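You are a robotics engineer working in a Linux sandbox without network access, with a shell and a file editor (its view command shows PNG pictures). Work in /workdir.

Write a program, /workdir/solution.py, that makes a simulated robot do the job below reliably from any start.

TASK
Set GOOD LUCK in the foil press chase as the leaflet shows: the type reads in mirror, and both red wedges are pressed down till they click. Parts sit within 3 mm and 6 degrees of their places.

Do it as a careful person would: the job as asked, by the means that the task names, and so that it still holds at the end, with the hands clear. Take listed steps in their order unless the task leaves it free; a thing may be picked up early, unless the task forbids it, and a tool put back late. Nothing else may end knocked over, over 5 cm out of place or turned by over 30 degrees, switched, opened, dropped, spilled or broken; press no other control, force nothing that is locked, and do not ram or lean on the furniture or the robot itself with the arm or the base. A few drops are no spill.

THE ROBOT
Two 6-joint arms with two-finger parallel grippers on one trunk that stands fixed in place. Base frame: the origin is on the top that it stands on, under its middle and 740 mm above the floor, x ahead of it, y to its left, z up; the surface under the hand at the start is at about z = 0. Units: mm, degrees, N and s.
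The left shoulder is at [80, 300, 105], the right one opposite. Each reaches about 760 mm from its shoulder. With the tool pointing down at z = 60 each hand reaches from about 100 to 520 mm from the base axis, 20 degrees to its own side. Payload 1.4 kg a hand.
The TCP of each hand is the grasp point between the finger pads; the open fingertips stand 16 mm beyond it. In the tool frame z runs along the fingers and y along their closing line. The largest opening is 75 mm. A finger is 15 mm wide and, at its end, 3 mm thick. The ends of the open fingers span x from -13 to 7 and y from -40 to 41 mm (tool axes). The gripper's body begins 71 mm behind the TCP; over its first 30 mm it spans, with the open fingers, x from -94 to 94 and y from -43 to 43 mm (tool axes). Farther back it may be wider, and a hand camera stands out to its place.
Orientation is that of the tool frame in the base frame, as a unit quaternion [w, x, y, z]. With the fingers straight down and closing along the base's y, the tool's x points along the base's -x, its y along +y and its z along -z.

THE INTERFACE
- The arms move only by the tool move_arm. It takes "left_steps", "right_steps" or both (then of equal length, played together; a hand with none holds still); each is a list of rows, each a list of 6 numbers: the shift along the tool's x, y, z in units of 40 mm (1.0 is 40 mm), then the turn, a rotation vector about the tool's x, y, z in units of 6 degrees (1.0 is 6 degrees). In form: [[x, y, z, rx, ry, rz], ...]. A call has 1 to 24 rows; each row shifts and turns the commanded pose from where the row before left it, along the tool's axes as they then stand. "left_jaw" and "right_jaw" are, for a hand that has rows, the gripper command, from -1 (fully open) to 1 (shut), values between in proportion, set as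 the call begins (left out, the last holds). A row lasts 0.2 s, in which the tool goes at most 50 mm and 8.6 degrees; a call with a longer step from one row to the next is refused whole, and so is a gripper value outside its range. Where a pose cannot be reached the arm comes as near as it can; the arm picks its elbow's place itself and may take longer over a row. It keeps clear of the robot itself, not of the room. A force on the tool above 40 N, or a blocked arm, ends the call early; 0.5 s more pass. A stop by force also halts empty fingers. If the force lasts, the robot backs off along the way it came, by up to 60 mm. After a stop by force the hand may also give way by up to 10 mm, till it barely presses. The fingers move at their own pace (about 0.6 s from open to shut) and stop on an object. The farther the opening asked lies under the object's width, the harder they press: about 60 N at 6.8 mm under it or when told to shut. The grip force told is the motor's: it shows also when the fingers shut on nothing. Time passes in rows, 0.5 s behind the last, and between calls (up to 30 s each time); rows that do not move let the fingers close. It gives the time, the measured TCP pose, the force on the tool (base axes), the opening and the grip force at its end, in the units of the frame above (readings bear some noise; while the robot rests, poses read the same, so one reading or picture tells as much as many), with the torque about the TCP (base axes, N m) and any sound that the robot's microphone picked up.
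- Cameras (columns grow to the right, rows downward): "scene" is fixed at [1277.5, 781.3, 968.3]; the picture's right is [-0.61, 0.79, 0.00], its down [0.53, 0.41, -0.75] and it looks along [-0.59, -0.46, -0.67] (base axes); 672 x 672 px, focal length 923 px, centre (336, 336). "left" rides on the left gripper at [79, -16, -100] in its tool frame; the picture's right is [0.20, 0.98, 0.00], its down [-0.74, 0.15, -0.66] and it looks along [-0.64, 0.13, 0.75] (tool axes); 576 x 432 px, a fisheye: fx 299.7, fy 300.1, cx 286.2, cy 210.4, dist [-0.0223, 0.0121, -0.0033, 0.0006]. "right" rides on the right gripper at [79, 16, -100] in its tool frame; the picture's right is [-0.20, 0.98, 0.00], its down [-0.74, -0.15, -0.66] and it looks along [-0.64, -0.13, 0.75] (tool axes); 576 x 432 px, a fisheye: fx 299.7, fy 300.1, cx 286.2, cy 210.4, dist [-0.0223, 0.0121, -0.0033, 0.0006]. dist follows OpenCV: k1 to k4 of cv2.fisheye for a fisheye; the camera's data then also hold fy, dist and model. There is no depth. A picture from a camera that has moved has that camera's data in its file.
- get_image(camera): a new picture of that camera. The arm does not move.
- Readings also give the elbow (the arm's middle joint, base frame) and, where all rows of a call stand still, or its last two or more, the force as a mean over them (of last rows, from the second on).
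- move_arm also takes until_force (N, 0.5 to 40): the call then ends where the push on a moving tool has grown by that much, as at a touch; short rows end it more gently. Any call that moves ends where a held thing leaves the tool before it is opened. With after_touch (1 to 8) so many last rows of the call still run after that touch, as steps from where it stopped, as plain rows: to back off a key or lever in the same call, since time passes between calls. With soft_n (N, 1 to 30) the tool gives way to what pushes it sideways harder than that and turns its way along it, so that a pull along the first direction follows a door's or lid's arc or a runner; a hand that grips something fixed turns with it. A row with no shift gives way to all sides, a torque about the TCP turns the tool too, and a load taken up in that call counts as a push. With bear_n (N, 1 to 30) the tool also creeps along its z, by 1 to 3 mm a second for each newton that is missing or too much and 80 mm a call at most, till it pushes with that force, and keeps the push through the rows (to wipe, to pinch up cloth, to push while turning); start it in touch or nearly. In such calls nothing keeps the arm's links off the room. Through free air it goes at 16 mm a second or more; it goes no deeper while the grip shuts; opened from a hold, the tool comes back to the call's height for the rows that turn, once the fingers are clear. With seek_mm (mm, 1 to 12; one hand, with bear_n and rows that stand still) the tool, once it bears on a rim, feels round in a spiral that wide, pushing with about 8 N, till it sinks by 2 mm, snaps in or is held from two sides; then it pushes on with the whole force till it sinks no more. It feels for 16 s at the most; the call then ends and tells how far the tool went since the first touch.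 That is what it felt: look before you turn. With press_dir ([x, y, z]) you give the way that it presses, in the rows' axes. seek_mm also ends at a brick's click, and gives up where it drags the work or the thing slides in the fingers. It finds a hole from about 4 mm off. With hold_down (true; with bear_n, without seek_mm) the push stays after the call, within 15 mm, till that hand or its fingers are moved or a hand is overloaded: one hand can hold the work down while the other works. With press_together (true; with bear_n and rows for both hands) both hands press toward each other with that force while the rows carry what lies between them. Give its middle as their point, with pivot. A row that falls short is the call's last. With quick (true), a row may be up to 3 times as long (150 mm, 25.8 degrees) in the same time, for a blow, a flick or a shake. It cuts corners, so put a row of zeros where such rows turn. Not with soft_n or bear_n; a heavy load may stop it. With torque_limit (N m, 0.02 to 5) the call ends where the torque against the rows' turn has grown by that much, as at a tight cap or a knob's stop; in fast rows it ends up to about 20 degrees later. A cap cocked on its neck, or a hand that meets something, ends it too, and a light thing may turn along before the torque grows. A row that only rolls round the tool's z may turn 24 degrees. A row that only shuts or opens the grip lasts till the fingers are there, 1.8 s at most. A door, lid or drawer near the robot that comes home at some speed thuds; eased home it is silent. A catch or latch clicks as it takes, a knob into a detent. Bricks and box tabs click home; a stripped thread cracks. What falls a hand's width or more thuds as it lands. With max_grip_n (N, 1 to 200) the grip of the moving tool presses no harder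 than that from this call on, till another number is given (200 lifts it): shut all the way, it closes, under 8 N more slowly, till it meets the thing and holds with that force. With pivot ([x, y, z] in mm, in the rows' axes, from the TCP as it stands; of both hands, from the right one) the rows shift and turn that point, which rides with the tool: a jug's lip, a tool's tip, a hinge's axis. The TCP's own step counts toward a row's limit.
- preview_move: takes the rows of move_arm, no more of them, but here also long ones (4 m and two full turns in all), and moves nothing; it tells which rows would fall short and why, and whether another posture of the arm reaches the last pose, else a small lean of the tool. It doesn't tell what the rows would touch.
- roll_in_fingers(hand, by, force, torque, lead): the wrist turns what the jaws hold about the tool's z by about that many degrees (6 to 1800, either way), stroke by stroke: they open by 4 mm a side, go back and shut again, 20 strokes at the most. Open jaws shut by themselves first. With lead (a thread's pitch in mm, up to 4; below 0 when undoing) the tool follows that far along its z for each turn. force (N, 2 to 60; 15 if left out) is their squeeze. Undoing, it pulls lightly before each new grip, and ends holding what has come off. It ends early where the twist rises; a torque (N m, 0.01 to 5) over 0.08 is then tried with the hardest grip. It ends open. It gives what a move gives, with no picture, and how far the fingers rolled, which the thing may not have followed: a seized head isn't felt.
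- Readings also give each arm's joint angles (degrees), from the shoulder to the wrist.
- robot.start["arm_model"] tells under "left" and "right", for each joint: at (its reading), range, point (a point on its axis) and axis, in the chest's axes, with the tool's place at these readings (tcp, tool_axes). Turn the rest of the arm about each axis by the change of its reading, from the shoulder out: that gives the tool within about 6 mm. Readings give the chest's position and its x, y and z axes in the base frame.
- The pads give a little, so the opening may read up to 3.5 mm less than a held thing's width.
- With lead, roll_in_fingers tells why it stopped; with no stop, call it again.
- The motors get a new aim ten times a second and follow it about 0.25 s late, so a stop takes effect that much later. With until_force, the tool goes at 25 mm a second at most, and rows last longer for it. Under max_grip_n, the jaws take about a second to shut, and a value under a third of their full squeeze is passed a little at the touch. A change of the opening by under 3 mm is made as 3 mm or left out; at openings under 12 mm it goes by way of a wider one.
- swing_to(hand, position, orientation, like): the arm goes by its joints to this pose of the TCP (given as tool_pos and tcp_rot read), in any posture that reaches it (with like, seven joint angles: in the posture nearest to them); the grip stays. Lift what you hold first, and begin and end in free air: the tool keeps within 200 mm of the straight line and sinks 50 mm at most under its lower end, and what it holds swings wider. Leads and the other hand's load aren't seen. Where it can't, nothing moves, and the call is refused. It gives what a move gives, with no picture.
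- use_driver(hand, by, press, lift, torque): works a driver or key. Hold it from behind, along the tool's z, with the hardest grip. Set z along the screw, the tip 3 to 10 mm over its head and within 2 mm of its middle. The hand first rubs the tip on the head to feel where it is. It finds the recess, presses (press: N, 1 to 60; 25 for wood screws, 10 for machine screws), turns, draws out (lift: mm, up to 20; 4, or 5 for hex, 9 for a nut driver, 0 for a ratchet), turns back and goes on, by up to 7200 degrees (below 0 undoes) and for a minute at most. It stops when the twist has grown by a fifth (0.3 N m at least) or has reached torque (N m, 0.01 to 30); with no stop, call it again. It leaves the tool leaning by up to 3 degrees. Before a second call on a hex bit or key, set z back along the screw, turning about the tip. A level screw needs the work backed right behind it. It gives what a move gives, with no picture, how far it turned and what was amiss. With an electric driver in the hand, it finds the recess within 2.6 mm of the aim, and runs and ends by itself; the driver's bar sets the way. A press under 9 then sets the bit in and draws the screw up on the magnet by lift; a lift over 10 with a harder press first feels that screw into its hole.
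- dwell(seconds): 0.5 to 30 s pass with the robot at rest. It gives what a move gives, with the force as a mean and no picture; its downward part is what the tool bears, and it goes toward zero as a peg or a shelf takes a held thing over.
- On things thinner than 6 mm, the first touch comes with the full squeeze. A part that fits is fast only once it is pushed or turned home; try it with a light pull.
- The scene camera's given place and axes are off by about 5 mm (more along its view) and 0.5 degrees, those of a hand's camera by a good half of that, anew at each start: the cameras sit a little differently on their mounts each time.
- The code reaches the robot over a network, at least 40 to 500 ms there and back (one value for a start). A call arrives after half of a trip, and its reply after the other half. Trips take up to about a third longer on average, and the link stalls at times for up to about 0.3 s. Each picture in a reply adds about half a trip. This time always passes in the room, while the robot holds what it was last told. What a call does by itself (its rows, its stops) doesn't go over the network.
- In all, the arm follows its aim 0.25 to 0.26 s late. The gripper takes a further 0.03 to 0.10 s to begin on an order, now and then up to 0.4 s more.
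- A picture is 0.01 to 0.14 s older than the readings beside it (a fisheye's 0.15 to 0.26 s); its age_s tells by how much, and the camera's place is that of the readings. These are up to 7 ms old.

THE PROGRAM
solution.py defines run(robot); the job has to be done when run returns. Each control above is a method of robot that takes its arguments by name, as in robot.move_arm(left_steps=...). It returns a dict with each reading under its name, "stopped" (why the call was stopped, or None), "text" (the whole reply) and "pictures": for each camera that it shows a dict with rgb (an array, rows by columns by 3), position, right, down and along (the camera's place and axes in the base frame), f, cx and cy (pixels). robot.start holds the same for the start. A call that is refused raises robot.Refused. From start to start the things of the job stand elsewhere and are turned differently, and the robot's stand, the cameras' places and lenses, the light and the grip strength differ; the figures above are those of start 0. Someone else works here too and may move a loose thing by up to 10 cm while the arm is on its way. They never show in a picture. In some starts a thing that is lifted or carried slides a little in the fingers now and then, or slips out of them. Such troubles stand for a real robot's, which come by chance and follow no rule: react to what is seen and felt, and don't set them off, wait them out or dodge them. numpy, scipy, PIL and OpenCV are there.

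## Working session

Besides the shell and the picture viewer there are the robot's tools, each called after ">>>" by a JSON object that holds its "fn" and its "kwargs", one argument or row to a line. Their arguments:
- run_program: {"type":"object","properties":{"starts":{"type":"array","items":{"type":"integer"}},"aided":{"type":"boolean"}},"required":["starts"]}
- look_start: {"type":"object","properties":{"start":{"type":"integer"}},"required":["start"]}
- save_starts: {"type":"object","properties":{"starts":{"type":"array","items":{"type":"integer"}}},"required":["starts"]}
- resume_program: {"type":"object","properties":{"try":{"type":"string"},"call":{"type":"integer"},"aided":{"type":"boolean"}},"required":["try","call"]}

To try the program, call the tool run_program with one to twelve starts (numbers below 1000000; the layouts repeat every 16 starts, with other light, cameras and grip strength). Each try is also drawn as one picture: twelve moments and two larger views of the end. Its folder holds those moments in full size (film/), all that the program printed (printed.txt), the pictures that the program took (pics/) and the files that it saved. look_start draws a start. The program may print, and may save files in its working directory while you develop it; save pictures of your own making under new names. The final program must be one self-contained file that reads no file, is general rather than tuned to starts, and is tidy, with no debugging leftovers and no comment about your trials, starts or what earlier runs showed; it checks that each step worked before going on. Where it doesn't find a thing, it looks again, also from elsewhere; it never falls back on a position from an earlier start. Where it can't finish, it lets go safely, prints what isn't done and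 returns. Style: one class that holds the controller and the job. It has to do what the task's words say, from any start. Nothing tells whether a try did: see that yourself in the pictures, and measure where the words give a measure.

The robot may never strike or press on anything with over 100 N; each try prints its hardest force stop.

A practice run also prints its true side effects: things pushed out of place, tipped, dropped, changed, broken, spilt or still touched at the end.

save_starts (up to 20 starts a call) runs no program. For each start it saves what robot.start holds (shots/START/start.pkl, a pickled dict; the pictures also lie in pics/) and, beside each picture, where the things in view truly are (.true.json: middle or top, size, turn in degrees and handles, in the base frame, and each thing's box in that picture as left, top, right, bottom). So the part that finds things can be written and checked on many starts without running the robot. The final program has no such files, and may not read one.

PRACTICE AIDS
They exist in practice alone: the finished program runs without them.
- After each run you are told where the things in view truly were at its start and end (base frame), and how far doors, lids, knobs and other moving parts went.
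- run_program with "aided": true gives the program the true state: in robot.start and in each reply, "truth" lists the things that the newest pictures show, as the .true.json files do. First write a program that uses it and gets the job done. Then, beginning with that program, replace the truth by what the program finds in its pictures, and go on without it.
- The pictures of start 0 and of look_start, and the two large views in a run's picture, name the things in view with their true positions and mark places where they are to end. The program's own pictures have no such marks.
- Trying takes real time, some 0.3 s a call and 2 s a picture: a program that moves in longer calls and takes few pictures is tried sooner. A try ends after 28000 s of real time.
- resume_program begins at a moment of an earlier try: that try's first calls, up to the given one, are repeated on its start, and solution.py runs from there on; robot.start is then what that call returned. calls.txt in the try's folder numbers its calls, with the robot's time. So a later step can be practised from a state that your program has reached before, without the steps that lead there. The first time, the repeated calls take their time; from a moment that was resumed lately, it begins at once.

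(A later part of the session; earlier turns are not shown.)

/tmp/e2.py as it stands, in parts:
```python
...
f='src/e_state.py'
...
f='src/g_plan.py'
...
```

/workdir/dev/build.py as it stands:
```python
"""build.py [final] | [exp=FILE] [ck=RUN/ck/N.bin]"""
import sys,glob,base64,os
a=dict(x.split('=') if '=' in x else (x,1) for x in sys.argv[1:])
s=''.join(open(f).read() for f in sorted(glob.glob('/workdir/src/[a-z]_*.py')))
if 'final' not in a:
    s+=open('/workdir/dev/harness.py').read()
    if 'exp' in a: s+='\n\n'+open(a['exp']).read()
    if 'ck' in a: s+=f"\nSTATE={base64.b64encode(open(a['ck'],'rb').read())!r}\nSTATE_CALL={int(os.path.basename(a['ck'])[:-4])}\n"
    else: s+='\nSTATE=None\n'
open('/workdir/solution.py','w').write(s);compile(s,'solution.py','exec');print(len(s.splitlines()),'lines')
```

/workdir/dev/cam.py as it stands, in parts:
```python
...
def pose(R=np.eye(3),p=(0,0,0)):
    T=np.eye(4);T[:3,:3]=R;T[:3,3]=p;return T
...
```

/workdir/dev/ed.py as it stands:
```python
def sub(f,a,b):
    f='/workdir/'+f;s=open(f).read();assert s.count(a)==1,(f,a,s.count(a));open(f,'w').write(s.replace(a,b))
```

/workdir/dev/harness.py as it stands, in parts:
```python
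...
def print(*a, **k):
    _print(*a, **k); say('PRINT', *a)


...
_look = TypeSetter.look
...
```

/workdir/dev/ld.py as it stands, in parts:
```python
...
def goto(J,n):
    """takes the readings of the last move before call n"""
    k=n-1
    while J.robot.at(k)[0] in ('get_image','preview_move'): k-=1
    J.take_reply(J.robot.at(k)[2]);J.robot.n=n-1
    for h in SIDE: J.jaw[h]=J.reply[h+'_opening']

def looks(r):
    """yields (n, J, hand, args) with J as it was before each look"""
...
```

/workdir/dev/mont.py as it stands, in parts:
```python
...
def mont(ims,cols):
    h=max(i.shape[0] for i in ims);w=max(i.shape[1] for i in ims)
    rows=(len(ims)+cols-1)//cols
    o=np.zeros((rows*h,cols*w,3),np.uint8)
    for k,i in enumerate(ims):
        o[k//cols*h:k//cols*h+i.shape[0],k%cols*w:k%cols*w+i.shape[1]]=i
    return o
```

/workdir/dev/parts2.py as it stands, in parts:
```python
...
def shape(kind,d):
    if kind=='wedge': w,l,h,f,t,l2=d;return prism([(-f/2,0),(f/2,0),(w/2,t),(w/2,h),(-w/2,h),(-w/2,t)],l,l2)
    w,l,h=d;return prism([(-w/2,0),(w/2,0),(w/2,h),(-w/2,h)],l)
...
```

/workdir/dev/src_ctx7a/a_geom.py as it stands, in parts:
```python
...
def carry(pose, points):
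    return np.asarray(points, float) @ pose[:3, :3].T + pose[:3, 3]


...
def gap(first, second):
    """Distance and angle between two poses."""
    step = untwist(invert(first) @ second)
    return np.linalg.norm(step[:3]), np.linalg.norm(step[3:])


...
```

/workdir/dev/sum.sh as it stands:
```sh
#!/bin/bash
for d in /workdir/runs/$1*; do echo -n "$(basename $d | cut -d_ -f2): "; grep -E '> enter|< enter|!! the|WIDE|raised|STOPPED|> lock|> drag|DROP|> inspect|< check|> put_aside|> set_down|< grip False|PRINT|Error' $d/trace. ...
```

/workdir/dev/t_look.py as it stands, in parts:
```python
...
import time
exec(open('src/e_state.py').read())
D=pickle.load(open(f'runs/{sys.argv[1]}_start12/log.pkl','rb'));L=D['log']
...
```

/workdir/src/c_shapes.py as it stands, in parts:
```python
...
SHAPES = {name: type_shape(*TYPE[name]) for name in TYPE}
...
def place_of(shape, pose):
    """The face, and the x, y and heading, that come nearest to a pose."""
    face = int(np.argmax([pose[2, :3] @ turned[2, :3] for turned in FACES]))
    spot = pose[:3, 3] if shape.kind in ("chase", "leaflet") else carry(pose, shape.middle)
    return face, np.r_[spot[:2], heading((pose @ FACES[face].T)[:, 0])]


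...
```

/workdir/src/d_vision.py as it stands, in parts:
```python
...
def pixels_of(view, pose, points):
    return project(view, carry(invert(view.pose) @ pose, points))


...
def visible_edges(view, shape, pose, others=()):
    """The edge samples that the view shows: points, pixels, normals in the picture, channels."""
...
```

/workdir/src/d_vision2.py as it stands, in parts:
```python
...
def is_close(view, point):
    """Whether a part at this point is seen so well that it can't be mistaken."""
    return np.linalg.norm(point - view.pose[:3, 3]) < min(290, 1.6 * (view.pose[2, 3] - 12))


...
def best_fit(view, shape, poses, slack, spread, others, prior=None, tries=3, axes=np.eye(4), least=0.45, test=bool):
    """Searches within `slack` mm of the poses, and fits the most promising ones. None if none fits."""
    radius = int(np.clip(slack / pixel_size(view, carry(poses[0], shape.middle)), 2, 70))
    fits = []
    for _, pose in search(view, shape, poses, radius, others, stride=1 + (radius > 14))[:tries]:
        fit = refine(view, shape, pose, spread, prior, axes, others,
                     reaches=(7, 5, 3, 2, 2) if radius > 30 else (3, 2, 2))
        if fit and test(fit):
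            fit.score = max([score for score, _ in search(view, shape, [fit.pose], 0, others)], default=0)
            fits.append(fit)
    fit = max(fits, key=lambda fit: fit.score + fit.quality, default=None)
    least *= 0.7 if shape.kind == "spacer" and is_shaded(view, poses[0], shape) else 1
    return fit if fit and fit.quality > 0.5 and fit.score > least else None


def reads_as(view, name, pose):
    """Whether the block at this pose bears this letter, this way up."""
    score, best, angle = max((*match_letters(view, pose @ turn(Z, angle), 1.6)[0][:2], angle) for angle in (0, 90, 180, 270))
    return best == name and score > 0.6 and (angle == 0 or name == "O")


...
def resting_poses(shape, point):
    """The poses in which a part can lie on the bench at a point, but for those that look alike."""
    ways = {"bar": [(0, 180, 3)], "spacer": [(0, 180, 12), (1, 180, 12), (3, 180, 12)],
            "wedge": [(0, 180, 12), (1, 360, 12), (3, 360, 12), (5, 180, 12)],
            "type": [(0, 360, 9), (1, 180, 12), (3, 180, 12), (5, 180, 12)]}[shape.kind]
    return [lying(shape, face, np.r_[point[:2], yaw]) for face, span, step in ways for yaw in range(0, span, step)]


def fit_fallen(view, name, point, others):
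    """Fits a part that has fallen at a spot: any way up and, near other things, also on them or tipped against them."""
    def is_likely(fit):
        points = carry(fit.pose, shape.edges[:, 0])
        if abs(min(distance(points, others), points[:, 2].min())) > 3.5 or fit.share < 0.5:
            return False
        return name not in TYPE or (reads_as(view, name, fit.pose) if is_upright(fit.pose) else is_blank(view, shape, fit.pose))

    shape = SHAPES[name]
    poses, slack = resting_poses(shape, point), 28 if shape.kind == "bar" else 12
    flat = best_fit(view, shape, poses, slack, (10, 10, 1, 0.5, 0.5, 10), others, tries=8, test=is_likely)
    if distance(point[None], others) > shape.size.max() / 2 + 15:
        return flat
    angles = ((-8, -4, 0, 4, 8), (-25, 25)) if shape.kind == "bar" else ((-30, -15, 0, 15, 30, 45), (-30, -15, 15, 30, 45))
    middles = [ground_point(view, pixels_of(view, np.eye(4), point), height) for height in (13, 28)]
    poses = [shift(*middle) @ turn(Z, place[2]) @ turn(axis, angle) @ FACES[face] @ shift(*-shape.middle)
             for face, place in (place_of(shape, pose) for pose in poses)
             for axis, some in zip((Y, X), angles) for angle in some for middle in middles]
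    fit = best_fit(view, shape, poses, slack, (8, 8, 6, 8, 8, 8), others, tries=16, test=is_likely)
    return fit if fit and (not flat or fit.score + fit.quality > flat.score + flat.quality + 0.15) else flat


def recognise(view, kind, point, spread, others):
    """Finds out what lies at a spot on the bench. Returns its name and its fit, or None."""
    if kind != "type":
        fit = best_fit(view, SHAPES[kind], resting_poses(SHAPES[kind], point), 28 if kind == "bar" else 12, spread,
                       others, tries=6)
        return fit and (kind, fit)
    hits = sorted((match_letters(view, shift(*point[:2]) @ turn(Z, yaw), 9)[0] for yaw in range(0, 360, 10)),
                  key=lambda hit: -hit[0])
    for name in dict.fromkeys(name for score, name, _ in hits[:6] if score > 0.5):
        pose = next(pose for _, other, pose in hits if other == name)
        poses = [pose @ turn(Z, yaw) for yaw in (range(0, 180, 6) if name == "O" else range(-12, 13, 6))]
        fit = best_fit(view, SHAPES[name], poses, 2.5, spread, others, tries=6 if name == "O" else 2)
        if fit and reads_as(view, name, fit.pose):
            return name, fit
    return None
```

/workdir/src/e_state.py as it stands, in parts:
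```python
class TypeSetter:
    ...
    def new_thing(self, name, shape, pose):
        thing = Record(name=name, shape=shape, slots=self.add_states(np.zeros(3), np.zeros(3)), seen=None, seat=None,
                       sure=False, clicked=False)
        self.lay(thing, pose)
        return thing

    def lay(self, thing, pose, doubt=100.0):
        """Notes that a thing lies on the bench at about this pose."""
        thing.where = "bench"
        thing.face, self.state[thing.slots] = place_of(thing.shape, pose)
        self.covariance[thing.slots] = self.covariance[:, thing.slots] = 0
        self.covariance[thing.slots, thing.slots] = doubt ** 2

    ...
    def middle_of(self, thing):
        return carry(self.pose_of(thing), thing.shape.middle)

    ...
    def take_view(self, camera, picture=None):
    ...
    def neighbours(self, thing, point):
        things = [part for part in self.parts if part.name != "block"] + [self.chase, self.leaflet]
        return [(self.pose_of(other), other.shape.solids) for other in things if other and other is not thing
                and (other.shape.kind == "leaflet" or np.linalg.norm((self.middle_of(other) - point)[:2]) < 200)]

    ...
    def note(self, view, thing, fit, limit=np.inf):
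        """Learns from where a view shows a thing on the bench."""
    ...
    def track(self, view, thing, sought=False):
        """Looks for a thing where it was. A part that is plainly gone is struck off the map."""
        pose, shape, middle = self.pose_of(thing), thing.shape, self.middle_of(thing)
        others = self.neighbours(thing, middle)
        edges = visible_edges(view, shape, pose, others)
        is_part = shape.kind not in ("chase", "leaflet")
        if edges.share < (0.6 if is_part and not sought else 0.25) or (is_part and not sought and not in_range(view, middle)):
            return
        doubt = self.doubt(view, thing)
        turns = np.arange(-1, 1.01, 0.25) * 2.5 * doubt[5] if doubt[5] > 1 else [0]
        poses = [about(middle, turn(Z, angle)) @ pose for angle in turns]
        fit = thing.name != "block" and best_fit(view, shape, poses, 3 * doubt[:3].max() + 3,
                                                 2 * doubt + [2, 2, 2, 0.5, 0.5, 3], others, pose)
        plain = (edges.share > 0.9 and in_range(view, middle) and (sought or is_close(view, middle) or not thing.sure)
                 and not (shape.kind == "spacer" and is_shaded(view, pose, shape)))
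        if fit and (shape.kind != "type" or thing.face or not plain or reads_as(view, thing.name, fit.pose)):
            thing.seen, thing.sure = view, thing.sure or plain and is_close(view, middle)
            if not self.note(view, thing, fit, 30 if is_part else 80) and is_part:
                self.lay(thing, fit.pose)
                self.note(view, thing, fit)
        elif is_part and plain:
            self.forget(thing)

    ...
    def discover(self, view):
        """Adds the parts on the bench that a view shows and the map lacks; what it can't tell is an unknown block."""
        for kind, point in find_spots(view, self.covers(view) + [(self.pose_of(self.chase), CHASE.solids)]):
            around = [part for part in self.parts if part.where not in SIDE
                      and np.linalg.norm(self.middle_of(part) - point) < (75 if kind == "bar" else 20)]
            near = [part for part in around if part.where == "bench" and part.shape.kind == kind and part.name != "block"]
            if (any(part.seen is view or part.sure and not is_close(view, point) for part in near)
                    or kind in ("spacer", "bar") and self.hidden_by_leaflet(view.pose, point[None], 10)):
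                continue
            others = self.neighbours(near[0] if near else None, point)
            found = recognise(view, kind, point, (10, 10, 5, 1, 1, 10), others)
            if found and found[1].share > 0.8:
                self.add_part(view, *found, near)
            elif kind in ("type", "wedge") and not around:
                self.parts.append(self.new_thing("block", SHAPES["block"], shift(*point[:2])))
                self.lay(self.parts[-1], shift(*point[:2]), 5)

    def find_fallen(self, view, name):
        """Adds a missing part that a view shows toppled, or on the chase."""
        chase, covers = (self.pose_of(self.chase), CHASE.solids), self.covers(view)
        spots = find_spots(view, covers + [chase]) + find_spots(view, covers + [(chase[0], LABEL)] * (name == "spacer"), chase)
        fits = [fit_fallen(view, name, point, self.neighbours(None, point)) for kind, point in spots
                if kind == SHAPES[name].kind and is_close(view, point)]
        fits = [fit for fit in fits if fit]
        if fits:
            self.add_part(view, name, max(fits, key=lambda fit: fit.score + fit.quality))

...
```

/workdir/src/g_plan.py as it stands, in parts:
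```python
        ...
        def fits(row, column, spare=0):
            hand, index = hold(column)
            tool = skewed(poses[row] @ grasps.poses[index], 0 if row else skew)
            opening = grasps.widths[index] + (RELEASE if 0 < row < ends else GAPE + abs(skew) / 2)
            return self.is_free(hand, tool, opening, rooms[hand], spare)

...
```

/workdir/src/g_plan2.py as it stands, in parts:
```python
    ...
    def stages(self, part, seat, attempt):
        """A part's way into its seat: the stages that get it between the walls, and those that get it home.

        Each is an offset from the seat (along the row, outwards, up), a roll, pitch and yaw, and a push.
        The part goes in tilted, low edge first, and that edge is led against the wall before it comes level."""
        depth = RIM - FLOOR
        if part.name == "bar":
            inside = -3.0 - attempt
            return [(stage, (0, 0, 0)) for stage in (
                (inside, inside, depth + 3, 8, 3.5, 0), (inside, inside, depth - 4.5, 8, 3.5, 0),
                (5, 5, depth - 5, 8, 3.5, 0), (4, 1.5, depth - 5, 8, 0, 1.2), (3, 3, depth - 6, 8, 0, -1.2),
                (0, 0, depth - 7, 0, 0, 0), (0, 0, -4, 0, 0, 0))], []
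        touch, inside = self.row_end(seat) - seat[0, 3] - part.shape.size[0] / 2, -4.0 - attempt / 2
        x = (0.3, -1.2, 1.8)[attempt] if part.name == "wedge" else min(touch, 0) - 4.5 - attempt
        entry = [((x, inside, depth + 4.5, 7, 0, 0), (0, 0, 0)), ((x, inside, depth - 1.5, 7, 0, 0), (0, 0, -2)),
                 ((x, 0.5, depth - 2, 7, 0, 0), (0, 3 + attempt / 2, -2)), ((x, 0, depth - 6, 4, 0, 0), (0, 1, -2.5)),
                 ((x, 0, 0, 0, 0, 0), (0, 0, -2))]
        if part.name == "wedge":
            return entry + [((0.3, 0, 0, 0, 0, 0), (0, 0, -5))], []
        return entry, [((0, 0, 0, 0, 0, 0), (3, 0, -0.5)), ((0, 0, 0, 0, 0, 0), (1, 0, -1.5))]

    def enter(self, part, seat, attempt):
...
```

View /workdir/dev/m0.png

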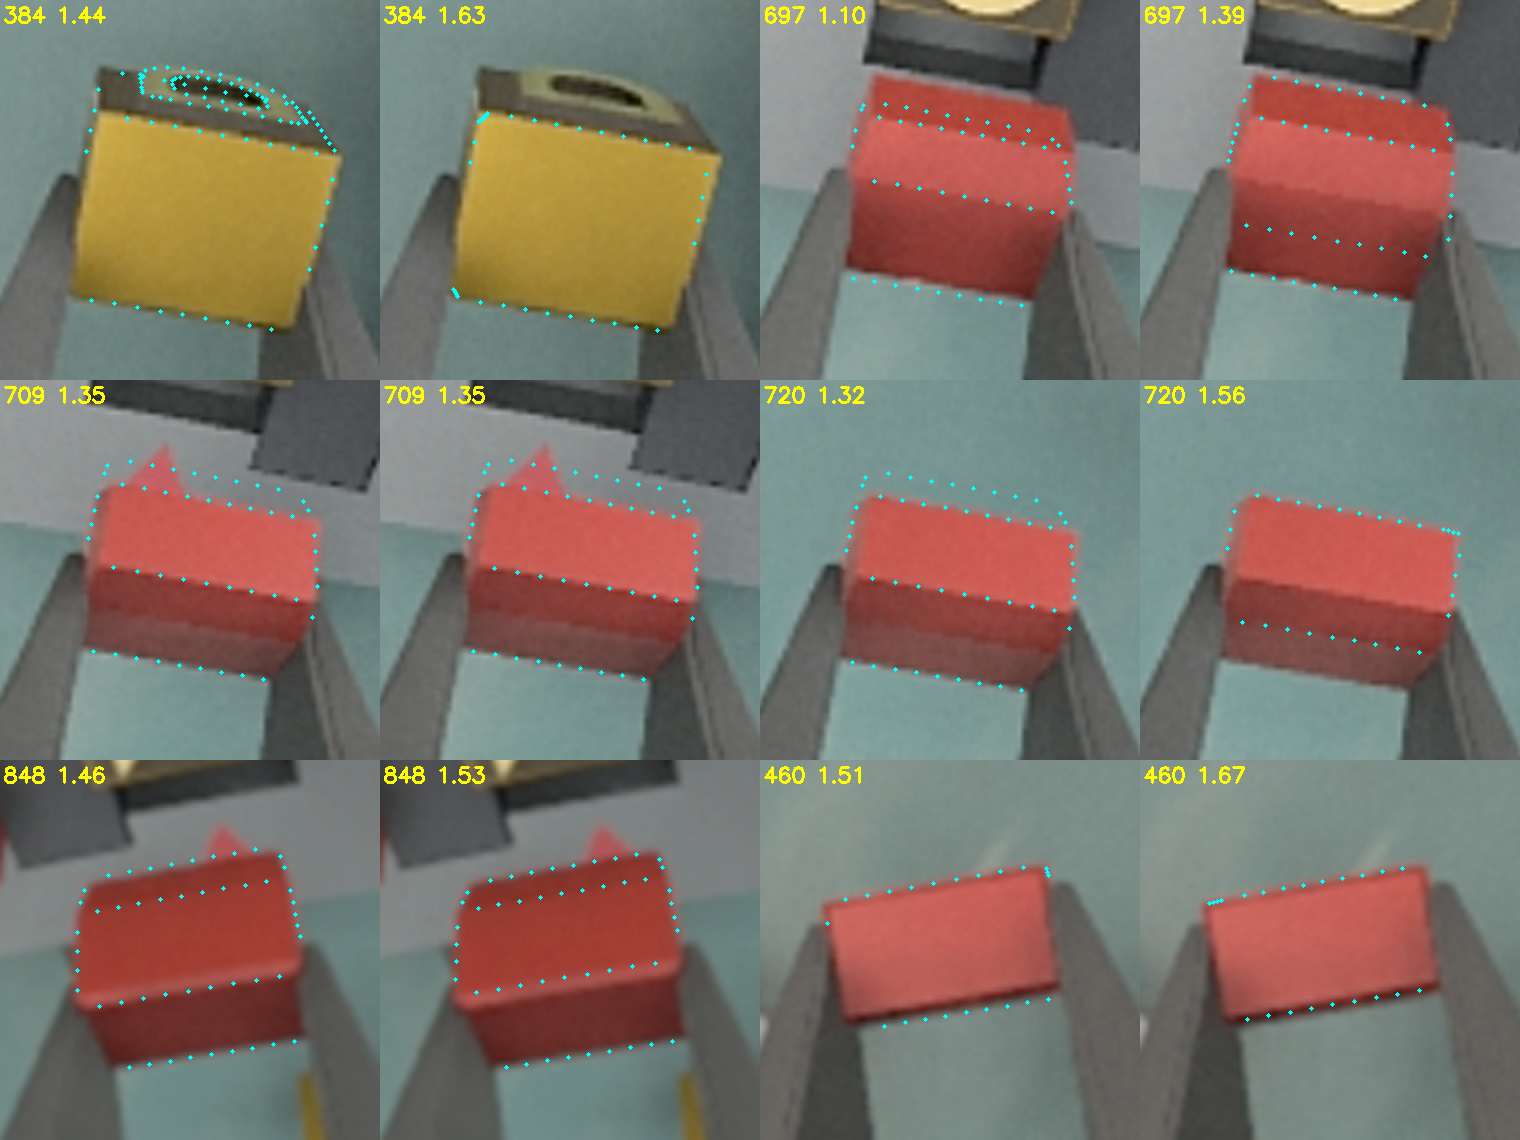

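```bash
cd /workdir && grep -v 'find_fallen\|read_side None\|< survey\|> survey' runs/034_start71/trace.txt | grep -A6 '^\[679\] !!' | cut -c1-170; cat > dev/t_face.py <<'EOF'
# t_face.py RUN KIND x y n... best fit per face
def say(*a,**k): pass
ims=[];r,kind,x,y=sys.argv[1:5];pt=np.array([float(x),float(y),12]);shape=SHAPES[kind]
for n,J,hand,a in looks(r):
    if n not in map(int,sys.argv[5:]): continue
    goto(J,n);view=_look(J,hand,*a);J.parts=[p for p in J.parts if np.linalg.norm(J.middle_of(p)-pt)>20];others=J.neighbours(None,pt)
    poses=resting_poses(shape,pt)
    for face in (0,1,3,5):
        ps=[p for p in poses if place_of(shape,p)[0]==face]
        g=ps and best_fit(view,shape,ps,12,(10,10,float(os.environ.get('ZS',5)),1,1,10),others,tries=4,least=0.2)
        z=4;im=cv2.resize((255*(view.image/255)**.7).astype(np.uint8)[...,::-1],None,fx=z,fy=z,interpolation=cv2.INTER_CUBIC)
        if g:
            print(n,face,carry(g.pose,shape.middle).round(1),round(place_of(shape,g.pose)[1][2]),'s %.2f q %.2f n %d share %.2f'%(g.score,g.quality,g.count,g.share))
            for p in visible_edges(view,shape,g.pose).pixels: cv2.circle(im,tuple(np.round((p+.5)*z).astype(int)),1,(255,255,0),-1)
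        c=(pixels_of(view,np.eye(4),pt)*z).astype(int);R=170
        im=cv2.copyMakeBorder(im,R,R,R,R,0)[c[1]:c[1]+2*R,c[0]:c[0]+2*R].copy();cv2.putText(im,f'{n} f{face} {g.score+g.quality if g else 0:.2f}',(3,22),0,.7,(0,255,255),2);ims.append(im)
cv2.imwrite('/workdir/dev/m0.png',mont(ims,4))
EOF
dev/py dev/t_face.py 034_start71 wedge 277 -32 683 688 690 692
```

```text
[679] !! the wedge slipped out of the fingers
[679] ! set_down raised the wedge slipped out of the fingers
[679] 1117s > recover
  [683] look right [210.4 -40.   88.7]h150 C - O* spacer* spacer* G* O* D* L* U* C* K* NEW [('wedge', 0, 277, -29)]  0.9s
[683] 1121s > plan <wedge> [-51.  22.   6.]h0 0
[683] < plan <left lean -90 seats False n 3 skew 0 goal [383.  90.]> cpu 2.1
[683] 1121s > plan <wedge> [-51.  22.   6.]h0 0
683 0 [273.6 -22.8   9.1] 167 s 0.54 q 0.85 n 22 share 0.54
683 1 [279.3 -26.6   9.8] -104 s 0.53 q 0.82 n 27 share 0.58
683 3 [278.2 -26.2  17.2] -13 s 0.53 q 0.70 n 21 share 0.53
683 5 [275.9 -23.6   9.3] 165 s 0.53 q 0.77 n 27 share 0.57
688 0 [278.7 -28.6  10.6] 77 s 0.73 q 0.58 n 28 share 1.00
688 1 [278.9 -28.5   8.5] -103 s 0.76 q 0.97 n 57 share 1.00
688 5 [278.3 -30.4  11.3] 77 s 0.59 q 0.53 n 31 share 1.00
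690 0 [278.8 -31.4   5.9] 76 s 0.69 q 0.60 n 34 share 1.00
690 1 [279.5 -28.5   8.8] -103 s 0.76 q 0.92 n 54 share 1.00
690 5 [279.7 -27.7   9.4] 76 s 0.50 q 0.56 n 33 share 1.00
692 0 [278.7 -32.    5.6] 76 s 0.68 q 0.61 n 35 share 1.00
692 1 [279.3 -28.2   9.6] -103 s 0.77 q 0.95 n 56 share 1.00
692 5 [279.5 -27.6  10.1] 77 s 0.51 q 0.53 n 31 share 1.00
```

View /workdir/dev/m0.png

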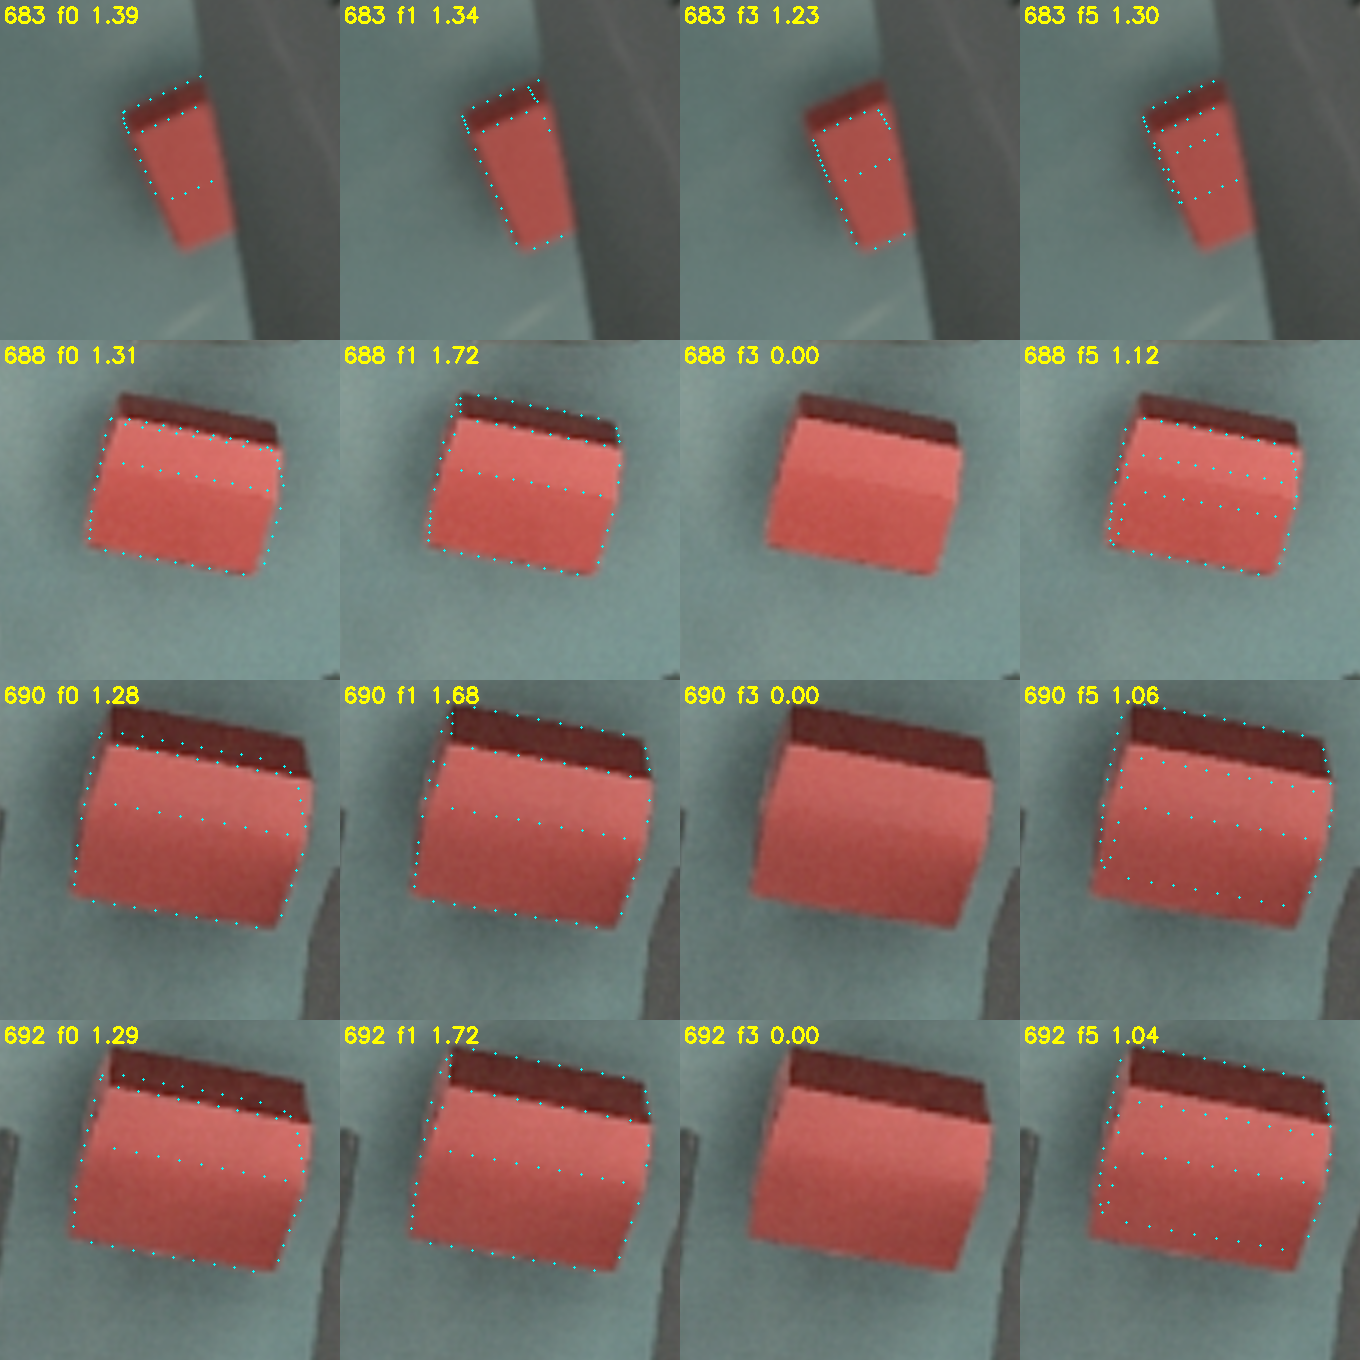

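```bash
cd /workdir && cat > /tmp/e1.py <<'EOF'
exec(open('/workdir/dev/ed.py').read())
sub('src/d_vision2.py','''            fits.append(fit)
    fit = max(fits, key=lambda fit: fit.score + fit.quality, default=None)
''','''            fit.worth = fit.score + fit.quality
            fits.append(fit)
    fit = max(fits, key=lambda fit: fit.worth, default=None)
''')
sub('src/d_vision2.py','''def reads_as(''','''def likelier(fit, rival):
    """A fit, unless its rival is plainly better."""
    return rival if rival and (not fit or rival.worth > fit.worth + 0.15) else fit


def reads_as(''')
sub('src/d_vision2.py','''    fit = best_fit(view, shape, poses, slack, (8, 8, 6, 8, 8, 8), others, tries=16, test=is_likely)
    return fit if fit and (not flat or fit.score + fit.quality > flat.score + flat.quality + 0.15) else flat
''','''    return likelier(flat, best_fit(view, shape, poses, slack, (8, 8, 6, 8, 8, 8), others, tries=16, test=is_likely))
''')
sub('src/d_vision2.py','''def recognise(view, kind, point, spread, others):
    """Finds out what lies at a spot on the bench. Returns its name and its fit, or None."""
    if kind != "type":
        fit = best_fit(view, SHAPES[kind], resting_poses(SHAPES[kind], point), 28 if kind == "bar" else 12, spread,
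                       others, tries=6)
        return fit and (kind, fit)
''','''def recognise(view, kind, point, others):
    """Finds out what lies at a spot on the bench. Returns its name and its fit, or None."""
    spread = (10, 10, 5, 1, 1, 10)
    if kind != "type":
        fit = best_fit(view, SHAPES[kind], resting_poses(SHAPES[kind], point), 28 if kind == "bar" else 12, spread,
                       others, tries=6)
        return fit and (kind, fit)
''')
sub('src/e_state.py','recognise(view, kind, point, (10, 10, 5, 1, 1, 10), others)','recognise(view, kind, point, others)')
sub('src/e_state.py','key=lambda fit: fit.score + fit.quality))','key=lambda fit: fit.worth))')
sub('src/e_state.py','''        thing.where = "bench"
''','''        thing.where, thing.sure = "bench", False
''')
sub('src/e_state.py','''seen=None, seat=None,
                       sure=False, clicked=False)''','''seen=None, seat=None,
                       clicked=False)''')
sub('src/e_state.py','''        if fit and (shape.kind != "type" or thing.face or not plain or reads_as(view, thing.name, fit.pose)):
            thing.seen, thing.sure = view, thing.sure or plain and is_close(view, middle)
            if not self.note(view, thing, fit, 30 if is_part else 80) and is_part:
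                self.lay(thing, fit.pose)
                self.note(view, thing, fit)
''','''        close = plain and is_close(view, middle)
        if fit and close and not thing.sure and shape.kind in ("wedge", "spacer"):
            _, rival = recognise(view, shape.kind, middle, others) or (None, None)
            if likelier(fit, rival) is rival:
                fit = rival
                self.lay(thing, fit.pose)
        if fit and (shape.kind != "type" or thing.face or not plain or reads_as(view, thing.name, fit.pose)):
            if not self.note(view, thing, fit, 30 if is_part else 80) and is_part:
                self.lay(thing, fit.pose)
                self.note(view, thing, fit)
            thing.seen, thing.sure = view, thing.sure or close
''')
sub('src/g_plan2.py','''        if part.name == "wedge":
            return entry + [((0.3, 0, 0, 0, 0, 0), (0, 0, -5))], []
''','''        if part.name == "wedge":
            beside = ((x - 2, inside, depth + 4.5, 7, 0, 0), (0, 0, 0))
            return [beside] + entry + [((0.3, 0, 0, 0, 0, 0), (0, 0, -5))], []
''')
EOF
python /tmp/e1.py; cat > dev/t_flip.py <<'EOF'
def say(*a,**k): pass
def overlay(*a,**k): pass
_lk=likelier
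def likelier(f,r):
    g=_lk(f,r);global K;K+=1
    if g is r and f: print(run,n,'flip',carry(f.pose,[0,0,10]).round(),f.pose[2,:3].round(),round(float(f.worth),2),'->',carry(r.pose,[0,0,10]).round(),r.pose[2,:3].round(),round(float(r.worth),2),'gap',np.round(gap(f.pose,r.pose)))
    return g
for run in sys.argv[1:]:
    K=0
    for n,J,hand,a in looks(run):
        if not any(p.where=='bench' and p.name in('wedge','spacer') for p in J.parts): continue
        for p in J.parts: p.sure=False
        goto(J,n);v=J.take_view(hand);J.track(v,J.chase)
        for p in list(J.parts):
            if p.where=='bench' and p.name in('wedge','spacer'): J.track(v,p)
    print(run,K)
EOF
dev/py dev/t_flip.py 034_start71 030_start65 030_start68 030_start73 031_start78 031_start79
```

```text
034_start71 688 flip [281. -27.   8.] [ 0. -0.  1.] 1.29 -> [281. -26.   8.] [-1.  0. -0.] 1.72 gap [ 15. 180.]
034_start71 690 flip [279. -30.   5.] [0. 0. 1.] 1.3 -> [280. -28.   8.] [-1.  0. -0.] 1.68 gap [ 18. 179.]
034_start71 692 flip [279. -31.   6.] [0. 0. 1.] 1.24 -> [280. -28.   9.] [-1.  0. -0.] 1.72 gap [ 19. 179.]
034_start71 726 flip [354. 224.   5.] [-0. -0.  1.] 1.31 -> [354. 221.   8.] [-1.  0. -0.] 1.71 gap [ 19. 179.]
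034_start71 729 flip [354. 222.   7.] [ 0. -0.  1.] 1.05 -> [354. 223.   8.] [-1. -0. -0.] 1.75 gap [ 14. 179.]
034_start71 803 flip [383. 157.  13.] [-0.  1.  0.] 1.4 -> [384. 157.  12.] [-0.  1.  0.] 1.56 gap [1. 1.]
034_start71 96
030_start65 40 flip [350.   4.   7.] [0. 0. 1.] 1.28 -> [352.   3.   4.] [0. 0. 1.] 1.5 gap [4. 6.]
030_start65 477 flip [329.  -1.   9.] [ 0. -0.  1.] 1.56 -> [328.  -1.   8.] [ 0. -0.  1.] 1.75 gap [1. 1.]
030_start65 36
030_start68 43
030_start73 424 flip [187. 149.  10.] [-1.  0. -0.] 1.25 -> [187. 148.  11.] [-1. -0. -0.] 1.43 gap [1. 1.]
030_start73 426 flip [188. 149.   8.] [-1.  0.  0.] 1.39 -> [188. 149.   9.] [-1.  0.  0.] 1.55 gap [1. 1.]
030_start73 29
031_start78 35 flip [139. -91.   9.] [0. 0. 1.] 1.4 -> [137. -94.   6.] [ 0. -0.  1.] 1.62 gap [4. 2.]
031_start78 53
031_start79 52 flip [ 278. -353.   10.] [ 0. -0.  1.] 1.41 -> [ 279. -360.    2.] [ 0. -0.  1.] 1.75 gap [11.  1.]
031_start79 35
```

```bash
cd /workdir && python - <<'EOF'
exec(open('/workdir/dev/ed.py').read())
sub('src/e_state.py','if likelier(fit, rival) is rival:','if likelier(fit, rival) is rival and gap(fit.pose, rival.pose)[1] > 15:')
EOF
python dev/build.py exp=dev/x11.py
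```

```text
2285 lines
```

>>> {"fn": "run_program", "kwargs": {
  "starts": [72,65,75,74],
  "aided": true
}}

```text
start 72: the program ran to its end; ended at 1632 s after 1032 calls; force stops 0; side effects: none; picture: runs/035_start72/film.png
truly, at the start (base frame, mm): line spacing bar middle [126.0, 181.0, 5.0], turned 173.0 degrees; end spacer middle [305.0, -271.0, 10.0], turned 123.0 degrees; letter g type block middle [384.0, -1.0, 12.0], turned -71.0 degrees; letter o type block middle [420.0, 396.0, 12.0], turned 61.0 degrees; letter o type block middle [375.0, 163.0, 12.0], turned -89.0 degrees; letter d type block middle [179.0, 101.0, 12.0], turned 161.0 degrees; end spacer middle [109.0, -169.0, 10.0], turned -147.0 degrees; letter l type block middle [223.0, 355.0, 12.0], turned 104.0 degrees; letter u type block middle [310.0, -89.0, 12.0], turned 169.0 degrees; letter c type block middle [365.0, 388.0, 12.0], turned 105.0 degrees; letter k type block middle [354.0, 260.0, 12.0], turned 20.0 degrees; locking wedge middle [174.0, -180.0, 7.0], turned -24.0 degrees; locking wedge middle [400.0, -119.0, 7.0], turned 19.0 degrees; letter t type block middle [310.0, -170.0, 12.0], turned -94.0 degrees; letter e type block middle [250.0, 210.0, 12.0], turned -90.0 degrees; leaflet middle [610.0, 58.0, 133.0], turned -90.0 degrees
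truly, at the end (base frame, mm): line spacing bar middle [285.0, 50.0, 11.0], turned 90.0 degrees; end spacer middle [263.0, -2.0, 16.0], turned 90.0 degrees; letter g type block middle [307.0, 15.0, 18.0], turned -90.0 degrees; letter o type block middle [307.0, 37.0, 18.0], turned -90.0 degrees; letter o type block middle [307.0, 60.0, 18.0], turned 90.0 degrees; letter d type block middle [307.0, 82.0, 18.0], turned -90.0 degrees; end spacer middle [307.0, -2.0, 16.0], turned -90.0 degrees; letter l type block middle [263.0, 13.0, 18.0], turned -90.0 degrees; letter u type block middle [263.0, 35.0, 18.0], turned -90.0 degrees; letter c type block middle [263.0, 57.0, 18.0], turned -90.0 degrees; letter k type block middle [263.0, 81.0, 18.0], turned -90.0 degrees; locking wedge middle [263.0, 101.0, 17.0], turned -90.0 degrees; locking wedge middle [307.0, 101.0, 17.0], turned -90.0 degrees; letter e type block middle [250.0, 210.0, 12.0], turned -90.0 degrees; letter t type block middle [310.0, -170.0, 12.0], turned -94.0 degrees; leaflet middle [610.0, 58.0, 133.0], turned -90.0 degrees
GOOD LUCK is set, and both wedges have clicked.

start 65: the program ran to its end; ended at 1680 s after 1012 calls; force stops 0; side effects: none; picture: runs/035_start65/film.png
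truly, at the start (base frame, mm): line spacing bar middle [338.0, 232.0, 5.0], turned -6.0 degrees; end spacer middle [340.0, -314.0, 10.0], turned 30.0 degrees; letter o type block middle [312.0, 132.0, 12.0], turned 108.0 degrees; letter o type block middle [137.0, 110.0, 12.0], turned 176.0 degrees; letter d type block middle [387.0, -148.0, 12.0], turned -97.0 degrees; end spacer middle [349.0, 5.0, 10.0], turned 83.0 degrees; letter l type block middle [138.0, 173.0, 12.0], turned -34.0 degrees; letter u type block middle [108.0, -31.0, 12.0], turned -105.0 degrees; letter c type block middle [304.0, 385.0, 12.0], turned 88.0 degrees; letter k type block middle [264.0, 137.0, 12.0], turned -112.0 degrees; locking wedge middle [316.0, -144.0, 7.0], turned -35.0 degrees; locking wedge middle [352.0, 75.0, 7.0], turned 108.0 degrees; letter t type block middle [260.0, -220.0, 12.0], turned -94.0 degrees; letter e type block middle [200.0, 160.0, 12.0], turned -90.0 degrees; leaflet middle [557.0, -31.0, 133.0], turned -97.0 degrees
truly, at the end (base frame, mm): line spacing bar middle [235.0, 0.0, 11.0], turned 90.0 degrees; end spacer middle [257.0, -52.0, 16.0], turned 90.0 degrees; letter g type block middle [257.0, -35.0, 18.0], turned -90.0 degrees; letter o type block middle [257.0, -13.0, 18.0], turned 90.0 degrees; letter o type block middle [257.0, 10.0, 18.0], turned -90.0 degrees; letter d type block middle [257.0, 32.0, 18.0], turned -90.0 degrees; end spacer middle [213.0, -52.0, 16.0], turned -90.0 degrees; letter l type block middle [213.0, -37.0, 18.0], turned -90.0 degrees; letter u type block middle [213.0, -15.0, 18.0], turned -90.0 degrees; letter c type block middle [213.0, 7.0, 18.0], turned -90.0 degrees; letter k type block middle [213.0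, 31.0, 18.0], turned -90.0 degrees; locking wedge middle [213.0, 51.0, 17.0], turned 90.0 degrees; locking wedge middle [257.0, 51.0, 17.0], turned 90.0 degrees; letter t type block middle [260.0, -220.0, 12.0], turned -94.0 degrees; letter e type block middle [200.0, 160.0, 12.0], turned -90.0 degrees; leaflet middle [557.0, -31.0, 133.0], turned -97.0 degrees
GOOD LUCK is set, and both wedges have clicked.

start 75: the program ran to its end; ended at 290 s after 200 calls; force stops 0; side effects: none; picture: runs/035_start75/film.png
truly, at the start (base frame, mm): line spacing bar middle [178.0, -62.0, 5.0], turned -174.0 degrees; end spacer middle [466.0, -27.0, 10.0], turned -71.0 degrees; letter g type block middle [194.0, -144.0, 12.0], turned -107.0 degrees; letter o type block middle [390.0, -17.0, 12.0], turned -51.0 degrees; letter o type block middle [337.0, -9.0, 12.0], turned -87.0 degrees; letter d type block middle [611.0, -202.0, 12.0], turned -56.0 degrees; end spacer middle [665.0, -62.0, 10.0], turned -62.0 degrees; letter l type block middle [302.0, -203.0, 12.0], turned 14.0 degrees; letter u type block middle [480.0, -264.0, 12.0], turned 45.0 degrees; letter c type block middle [165.0, 1.0, 12.0], turned -120.0 degrees; letter k type block middle [415.0, -266.0, 12.0], turned 82.0 degrees; locking wedge middle [541.0, -19.0, 7.0], turned 99.0 degrees; locking wedge middle [560.0, -119.0, 7.0], turned -54.0 degrees; leaflet middle [472.0, 169.0, 133.0], turned 8.0 degrees; letter e type block middle [240.0, -150.0, 12.0], turned 0.0 degrees; letter t type block middle [620.0, -90.0, 12.0], turned -4.0 degrees
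truly, at the end (base frame, mm): line spacing bar middle [400.0, -115.0, 11.0], turned 180.0 degrees; end spacer middle [182.0, -197.0, 6.0], turned -85.0 degrees; letter g type block middle [228.0, -94.0, 12.0], turned -105.0 degrees; letter o type block middle [390.0, -17.0, 12.0], turned -51.0 degrees; letter o type block middle [337.0, -8.0, 12.0], turned -87.0 degrees; letter d type block middle [611.0, -202.0, 12.0], turned -56.0 degrees; end spacer middle [452.0, -93.0, 16.0], turned 0.0 degrees; letter l type block middle [302.0, -203.0, 12.0], turned 14.0 degrees; letter u type block middle [480.0, -264.0, 12.0], turned 45.0 degrees; letter c type block middle [165.0, 1.0, 12.0], turned -120.0 degrees; letter k type block middle [415.0, -266.0, 12.0], turned 82.0 degrees; locking wedge middle [541.0, -19.0, 7.0], turned 99.0 degrees; locking wedge middle [560.0, -119.0, 7.0], turned -54.0 degrees; letter e type block middle [240.0, -150.0, 12.0], turned 0.0 degrees; leaflet middle [472.0, 169.0, 133.0], turned 8.0 degrees; leaflet middle [400.0, 621.0, 133.0], turned -180.0 degrees
Stopped: the spacer: no free way
Not done: spacer, G, O, O, D, L, U, C, K, wedge, wedge

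start 74: the program ran to its end; ended at 2051 s after 1228 calls; force stops 0; side effects: none; picture: runs/035_start74/film.png
truly, at the start (base frame, mm): line spacing bar middle [154.0, 209.0, 5.0], turned 66.0 degrees; end spacer middle [235.0, -243.0, 10.0], turned -150.0 degrees; letter g type block middle [462.0, -47.0, 12.0], turned -24.0 degrees; letter o type block middle [378.0, -13.0, 12.0], turned -111.0 degrees; letter o type block middle [306.0, -333.0, 12.0], turned -131.0 degrees; letter d type block middle [81.0, -58.0, 12.0], turned 113.0 degrees; end spacer middle [410.0, -297.0, 10.0], turned -148.0 degrees; letter l type block middle [425.0, -1.0, 12.0], turned 88.0 degrees; letter u type block middle [369.0, -130.0, 12.0], turned -48.0 degrees; letter c type block middle [405.0, 118.0, 12.0], turned 6.0 degrees; letter k type block middle [189.0, 1.0, 12.0], turned -166.0 degrees; locking wedge middle [240.0, -133.0, 7.0], turned 167.0 degrees; locking wedge middle [194.0, -194.0, 7.0], turned 21.0 degrees; letter t type block middle [310.0, -220.0, 12.0], turned -94.0 degrees; letter e type block middle [250.0, 160.0, 12.0], turned -90.0 degrees; leaflet middle [610.0, 50.0, 133.0], turned -86.0 degrees
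truly, at the end (base frame, mm): line spacing bar middle [285.0, 0.0, 11.0], turned 90.0 degrees; end spacer middle [307.0, -52.0, 16.0], turned -90.0 degrees; letter g type block middle [307.0, -35.0, 18.0], turned -90.0 degrees; letter o type block middle [307.0, 10.0, 18.0], turned 90.0 degrees; letter o type block middle [307.0, -13.0, 18.0], turned -90.0 degrees; letter d type block middle [307.0, 32.0, 18.0], turned -90.0 degrees; end spacer middle [263.0, -52.0, 16.0], turned 90.0 degrees; letter l type block middle [263.0, -37.0, 18.0], turned -90.0 degrees; letter u type block middle [263.0, -15.0, 18.0], turned -90.0 degrees; letter c type block middle [263.0, 7.0, 18.0], turned -90.0 degrees; letter k type block middle [263.0, 31.0, 18.0], turned -90.0 degrees; locking wedge middle [263.0, 51.0, 17.0], turned 90.0 degrees; locking wedge middle [307.0, 51.0, 17.0], turned 90.0 degrees; letter t type block middle [310.0, -220.0, 12.0], turned -94.0 degrees; letter e type block middle [250.0, 160.0, 12.0], turned -90.0 degrees; leaflet middle [610.0, 50.0, 133.0], turned -86.0 degrees
GOOD LUCK is set, and both wedges have clicked.
```

```bash
cd /workdir; W=1500 dev/sum.sh 035 | sed -E 's/\[[0-9]+ (insert|set_down): the \S+ slipped out of the fingers\]//g';  grep -v 'read_side None\|< survey\|> survey\|stage' runs/035_start75/trace.txt | tail -n 75 | cut -c1-170 | head -n 56
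```

```text
start65: [37 SLIP bar] bar- bar- bar-[103 insert: it would not go in](aside).[WIDE bar][106 set_down: no room to put it down][106 put_aside: no room to put it down][106 recover: no room to put it down](aside). bar+[158 SLIP spacer] spacer+.[203 SLIP spacer] spacer+(254 nogrip)[276 SLIP G]. G+[350 SLIP O]i.i O+i.[440 SLIP O]i.i. O+[525 SLIP D]. D+[589 SLIP L]i.i. L+[683 SLIP U] U+[732 SLIP C]i.i. C+[823 SLIP K]i(830 nogrip) K+ check=True[874 SLIP wedge]. wedge+.[950 SLIP wedge]. wedge+ check=True OK

start72: [69 SLIP bar](79 nogrip) bar+[127 SLIP spacer]. spacer+.[188 SLIP spacer].. spacer+[269 SLIP G] G+[310 SLIP O]i O+i[351 SLIP O]i.i. O+[437 SLIP D]i.[468 set_down: no free way](aside).i.i.i. D+[625 SLIP L] L+[667 SLIP U]i.[WIDE U] U+[743 SLIP C]i. C+[830 SLIP K]i. K+ check=True.[895 SLIP wedge] wedge+.[943 SLIP wedge](953 nogrip).[986 insert: it is held awry](aside). wedge+ check=True OK

start74: [55 SLIP bar] bar+[107 SLIP spacer] spacer+[149 SLIP spacer].. spacer+[231 SLIP G] G+[271 SLIP O]i.i O+i.[362 SLIP O]i.i.i. O+.[503 SLIP D]i(552 nogrip)i(579 nogrip)i.i.i. D+.[720 SLIP L]i(761 nogrip)i.i. L+[857 SLIP U]i(871 nogrip) U+[903 SLIP C] C+[946 SLIP K]i.ii. K+ check=True.[1065 SLIP wedge].. wedge+.[1165 SLIP wedge]. wedge+ check=True OK

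start75: [31 SLIP bar](41 nogrip)[54 SLIP bar](64 nogrip)(74 nogrip)(84 nogrip) bar+[122 SLIP spacer].. spacer+[197 grip: no free way][198 grip: no free way][199 grip: no free way][200 grip: no free way]PRINT Stopped: the spacer: no free wayPRINT Not done: spacer, G, O, O, D, L, U, C, K, wedge, wedge

[144] 206s > plan <spacer> [52.3 22.   6. ]h0 0
[144] < plan <left lean -40 seats False n 2 skew 0 goal [280. -50.]> cpu 1.7
[145] 206s > grip <spacer> <right lean 45 seats False n 2 skew 0 goal [ 355. -250.]>
  [148] look right [638.4 -80.1  60.6]h-151 - L T spacer   0.3s
  [150] look right [661.2 -72.8  19.6]h-151 - - spacer   0.1s
  [154] look right [659.4 -68.6  16. ]h-151 - -    0.0s
  [156] look right [658.8 -68.7  16. ]h-151 - -    0.0s
[160] < grip True cpu 0.6
[161] 227s > set_down <spacer> [ 355. -250.    0.]h165
    held spacer True [ 0.  -0.2 -0.3 -0.  -0.   0. ] 
  [164] look right [ 348.  -278.2   56.4]h-105 C L spacer^   0.2s
  [170] look right [ 343.3 -282.2   54.3]h-105 C L spacer   0.3s
[170] 238s > recover
[170] 238s > plan <spacer> [52.3 22.   6. ]h0 0
[170] < plan <right lean 10 seats True n 1 skew 0 goal [453. -96.]> cpu 1.1
[170] 238s > plan <spacer> [52.3 22.   6. ]h0 0
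[170] < plan <left lean -40 seats False n 2 skew 0 goal [155. -75.]> cpu 1.8
[170] 238s > grip <spacer> <right lean 10 seats True n 1 skew 0 goal [453. -96.]>
  [174] look right [ 354.  -249.6   67.7]h162 C - K L spacer bar*   0.6s
  [176] look right [ 353.9 -249.5   30.4]h162 C - spacer   0.1s
  [178] look right [ 352.4 -249.8   27.3]h162 C - spacer   0.1s
[179] < grip True cpu 1.0
[180] 254s > insert <spacer> [52.3 22.   6. ]h0 [453.3 -95.8   6. ]h180
    held spacer True [ 1.6 -0.2 -0.7 -0.2 -3.3  0.3] 
  [182] look right [453.4 -97.4  74. ]h180 C L K U wedge wedge spacer^ bar*   0.5s
[182] 257s > enter <spacer> [52.3 22.   6. ]h0 0
    held spacer True [ 1.8  0.1 -0.9 -0.5 -3.4  0.5] 
  [184] look right [449.9 -95.4  48.5]h-179 C - spacer^   0.1s
[191] < enter True cpu 0.2
  [195] look right [452.6 -95.4  69.5]h-180 C L K U O wedge wedge T spacer* bar*   0.4s
[195] SEATED spacer [-1.  -0.1  0.7 -0.6 -1.6 -0.2]
[195] checkpoint
[195] 278s > set_part spacer [ 52.3 -22.    6. ]h0
[195] 278s > plan <spacer> [ 52.3 -22.    6. ]h0 0
[195] < plan <left lean -40 seats False n 2 skew 0 goal [280. -50.]> cpu 1.5
[197] 283s > grip <spacer> <left lean -40 seats False n 2 skew 0 goal [280. -50.]>
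[197] ! grip raised no free way
[197] 283s > recover
[197] 283s > plan <spacer> [ 52.3 -22.    6. ]h0 0
[197] < plan <left lean -40 seats False n 2 skew 0 goal [280. -50.]> cpu 1.6
[198] 283s > grip <spacer> <left lean -40 seats False n 2 skew 0 goal [280. -50.]>
[198] ! grip raised no free way
[198] 283s > recover
[198] 283s > plan <spacer> [ 52.3 -22.    6. ]h0 0
[198] < plan <left lean -40 seats False n 2 skew 0 goal [280. -50.]> cpu 1.5
[199] 283s > grip <spacer> <left lean -40 seats False n 2 skew 0 goal [280. -50.]>
[199] ! grip raised no free way
[199] 283s > recover
[199] 283s > plan <spacer> [ 52.3 -22.    6. ]h0 0
[199] < plan <left lean -40 seats False n 2 skew 0 goal [280. -50.]> cpu 1.7
[200] 283s > grip <spacer> <left lean -40 seats False n 2 skew 0 goal [280. -50.]>
[200] ! grip raised no free way
[200] ! set_part raised the spacer: no free way
PRINT Stopped: the spacer: no free way
[200] 283s > let_go
[200] 283s > recover
```

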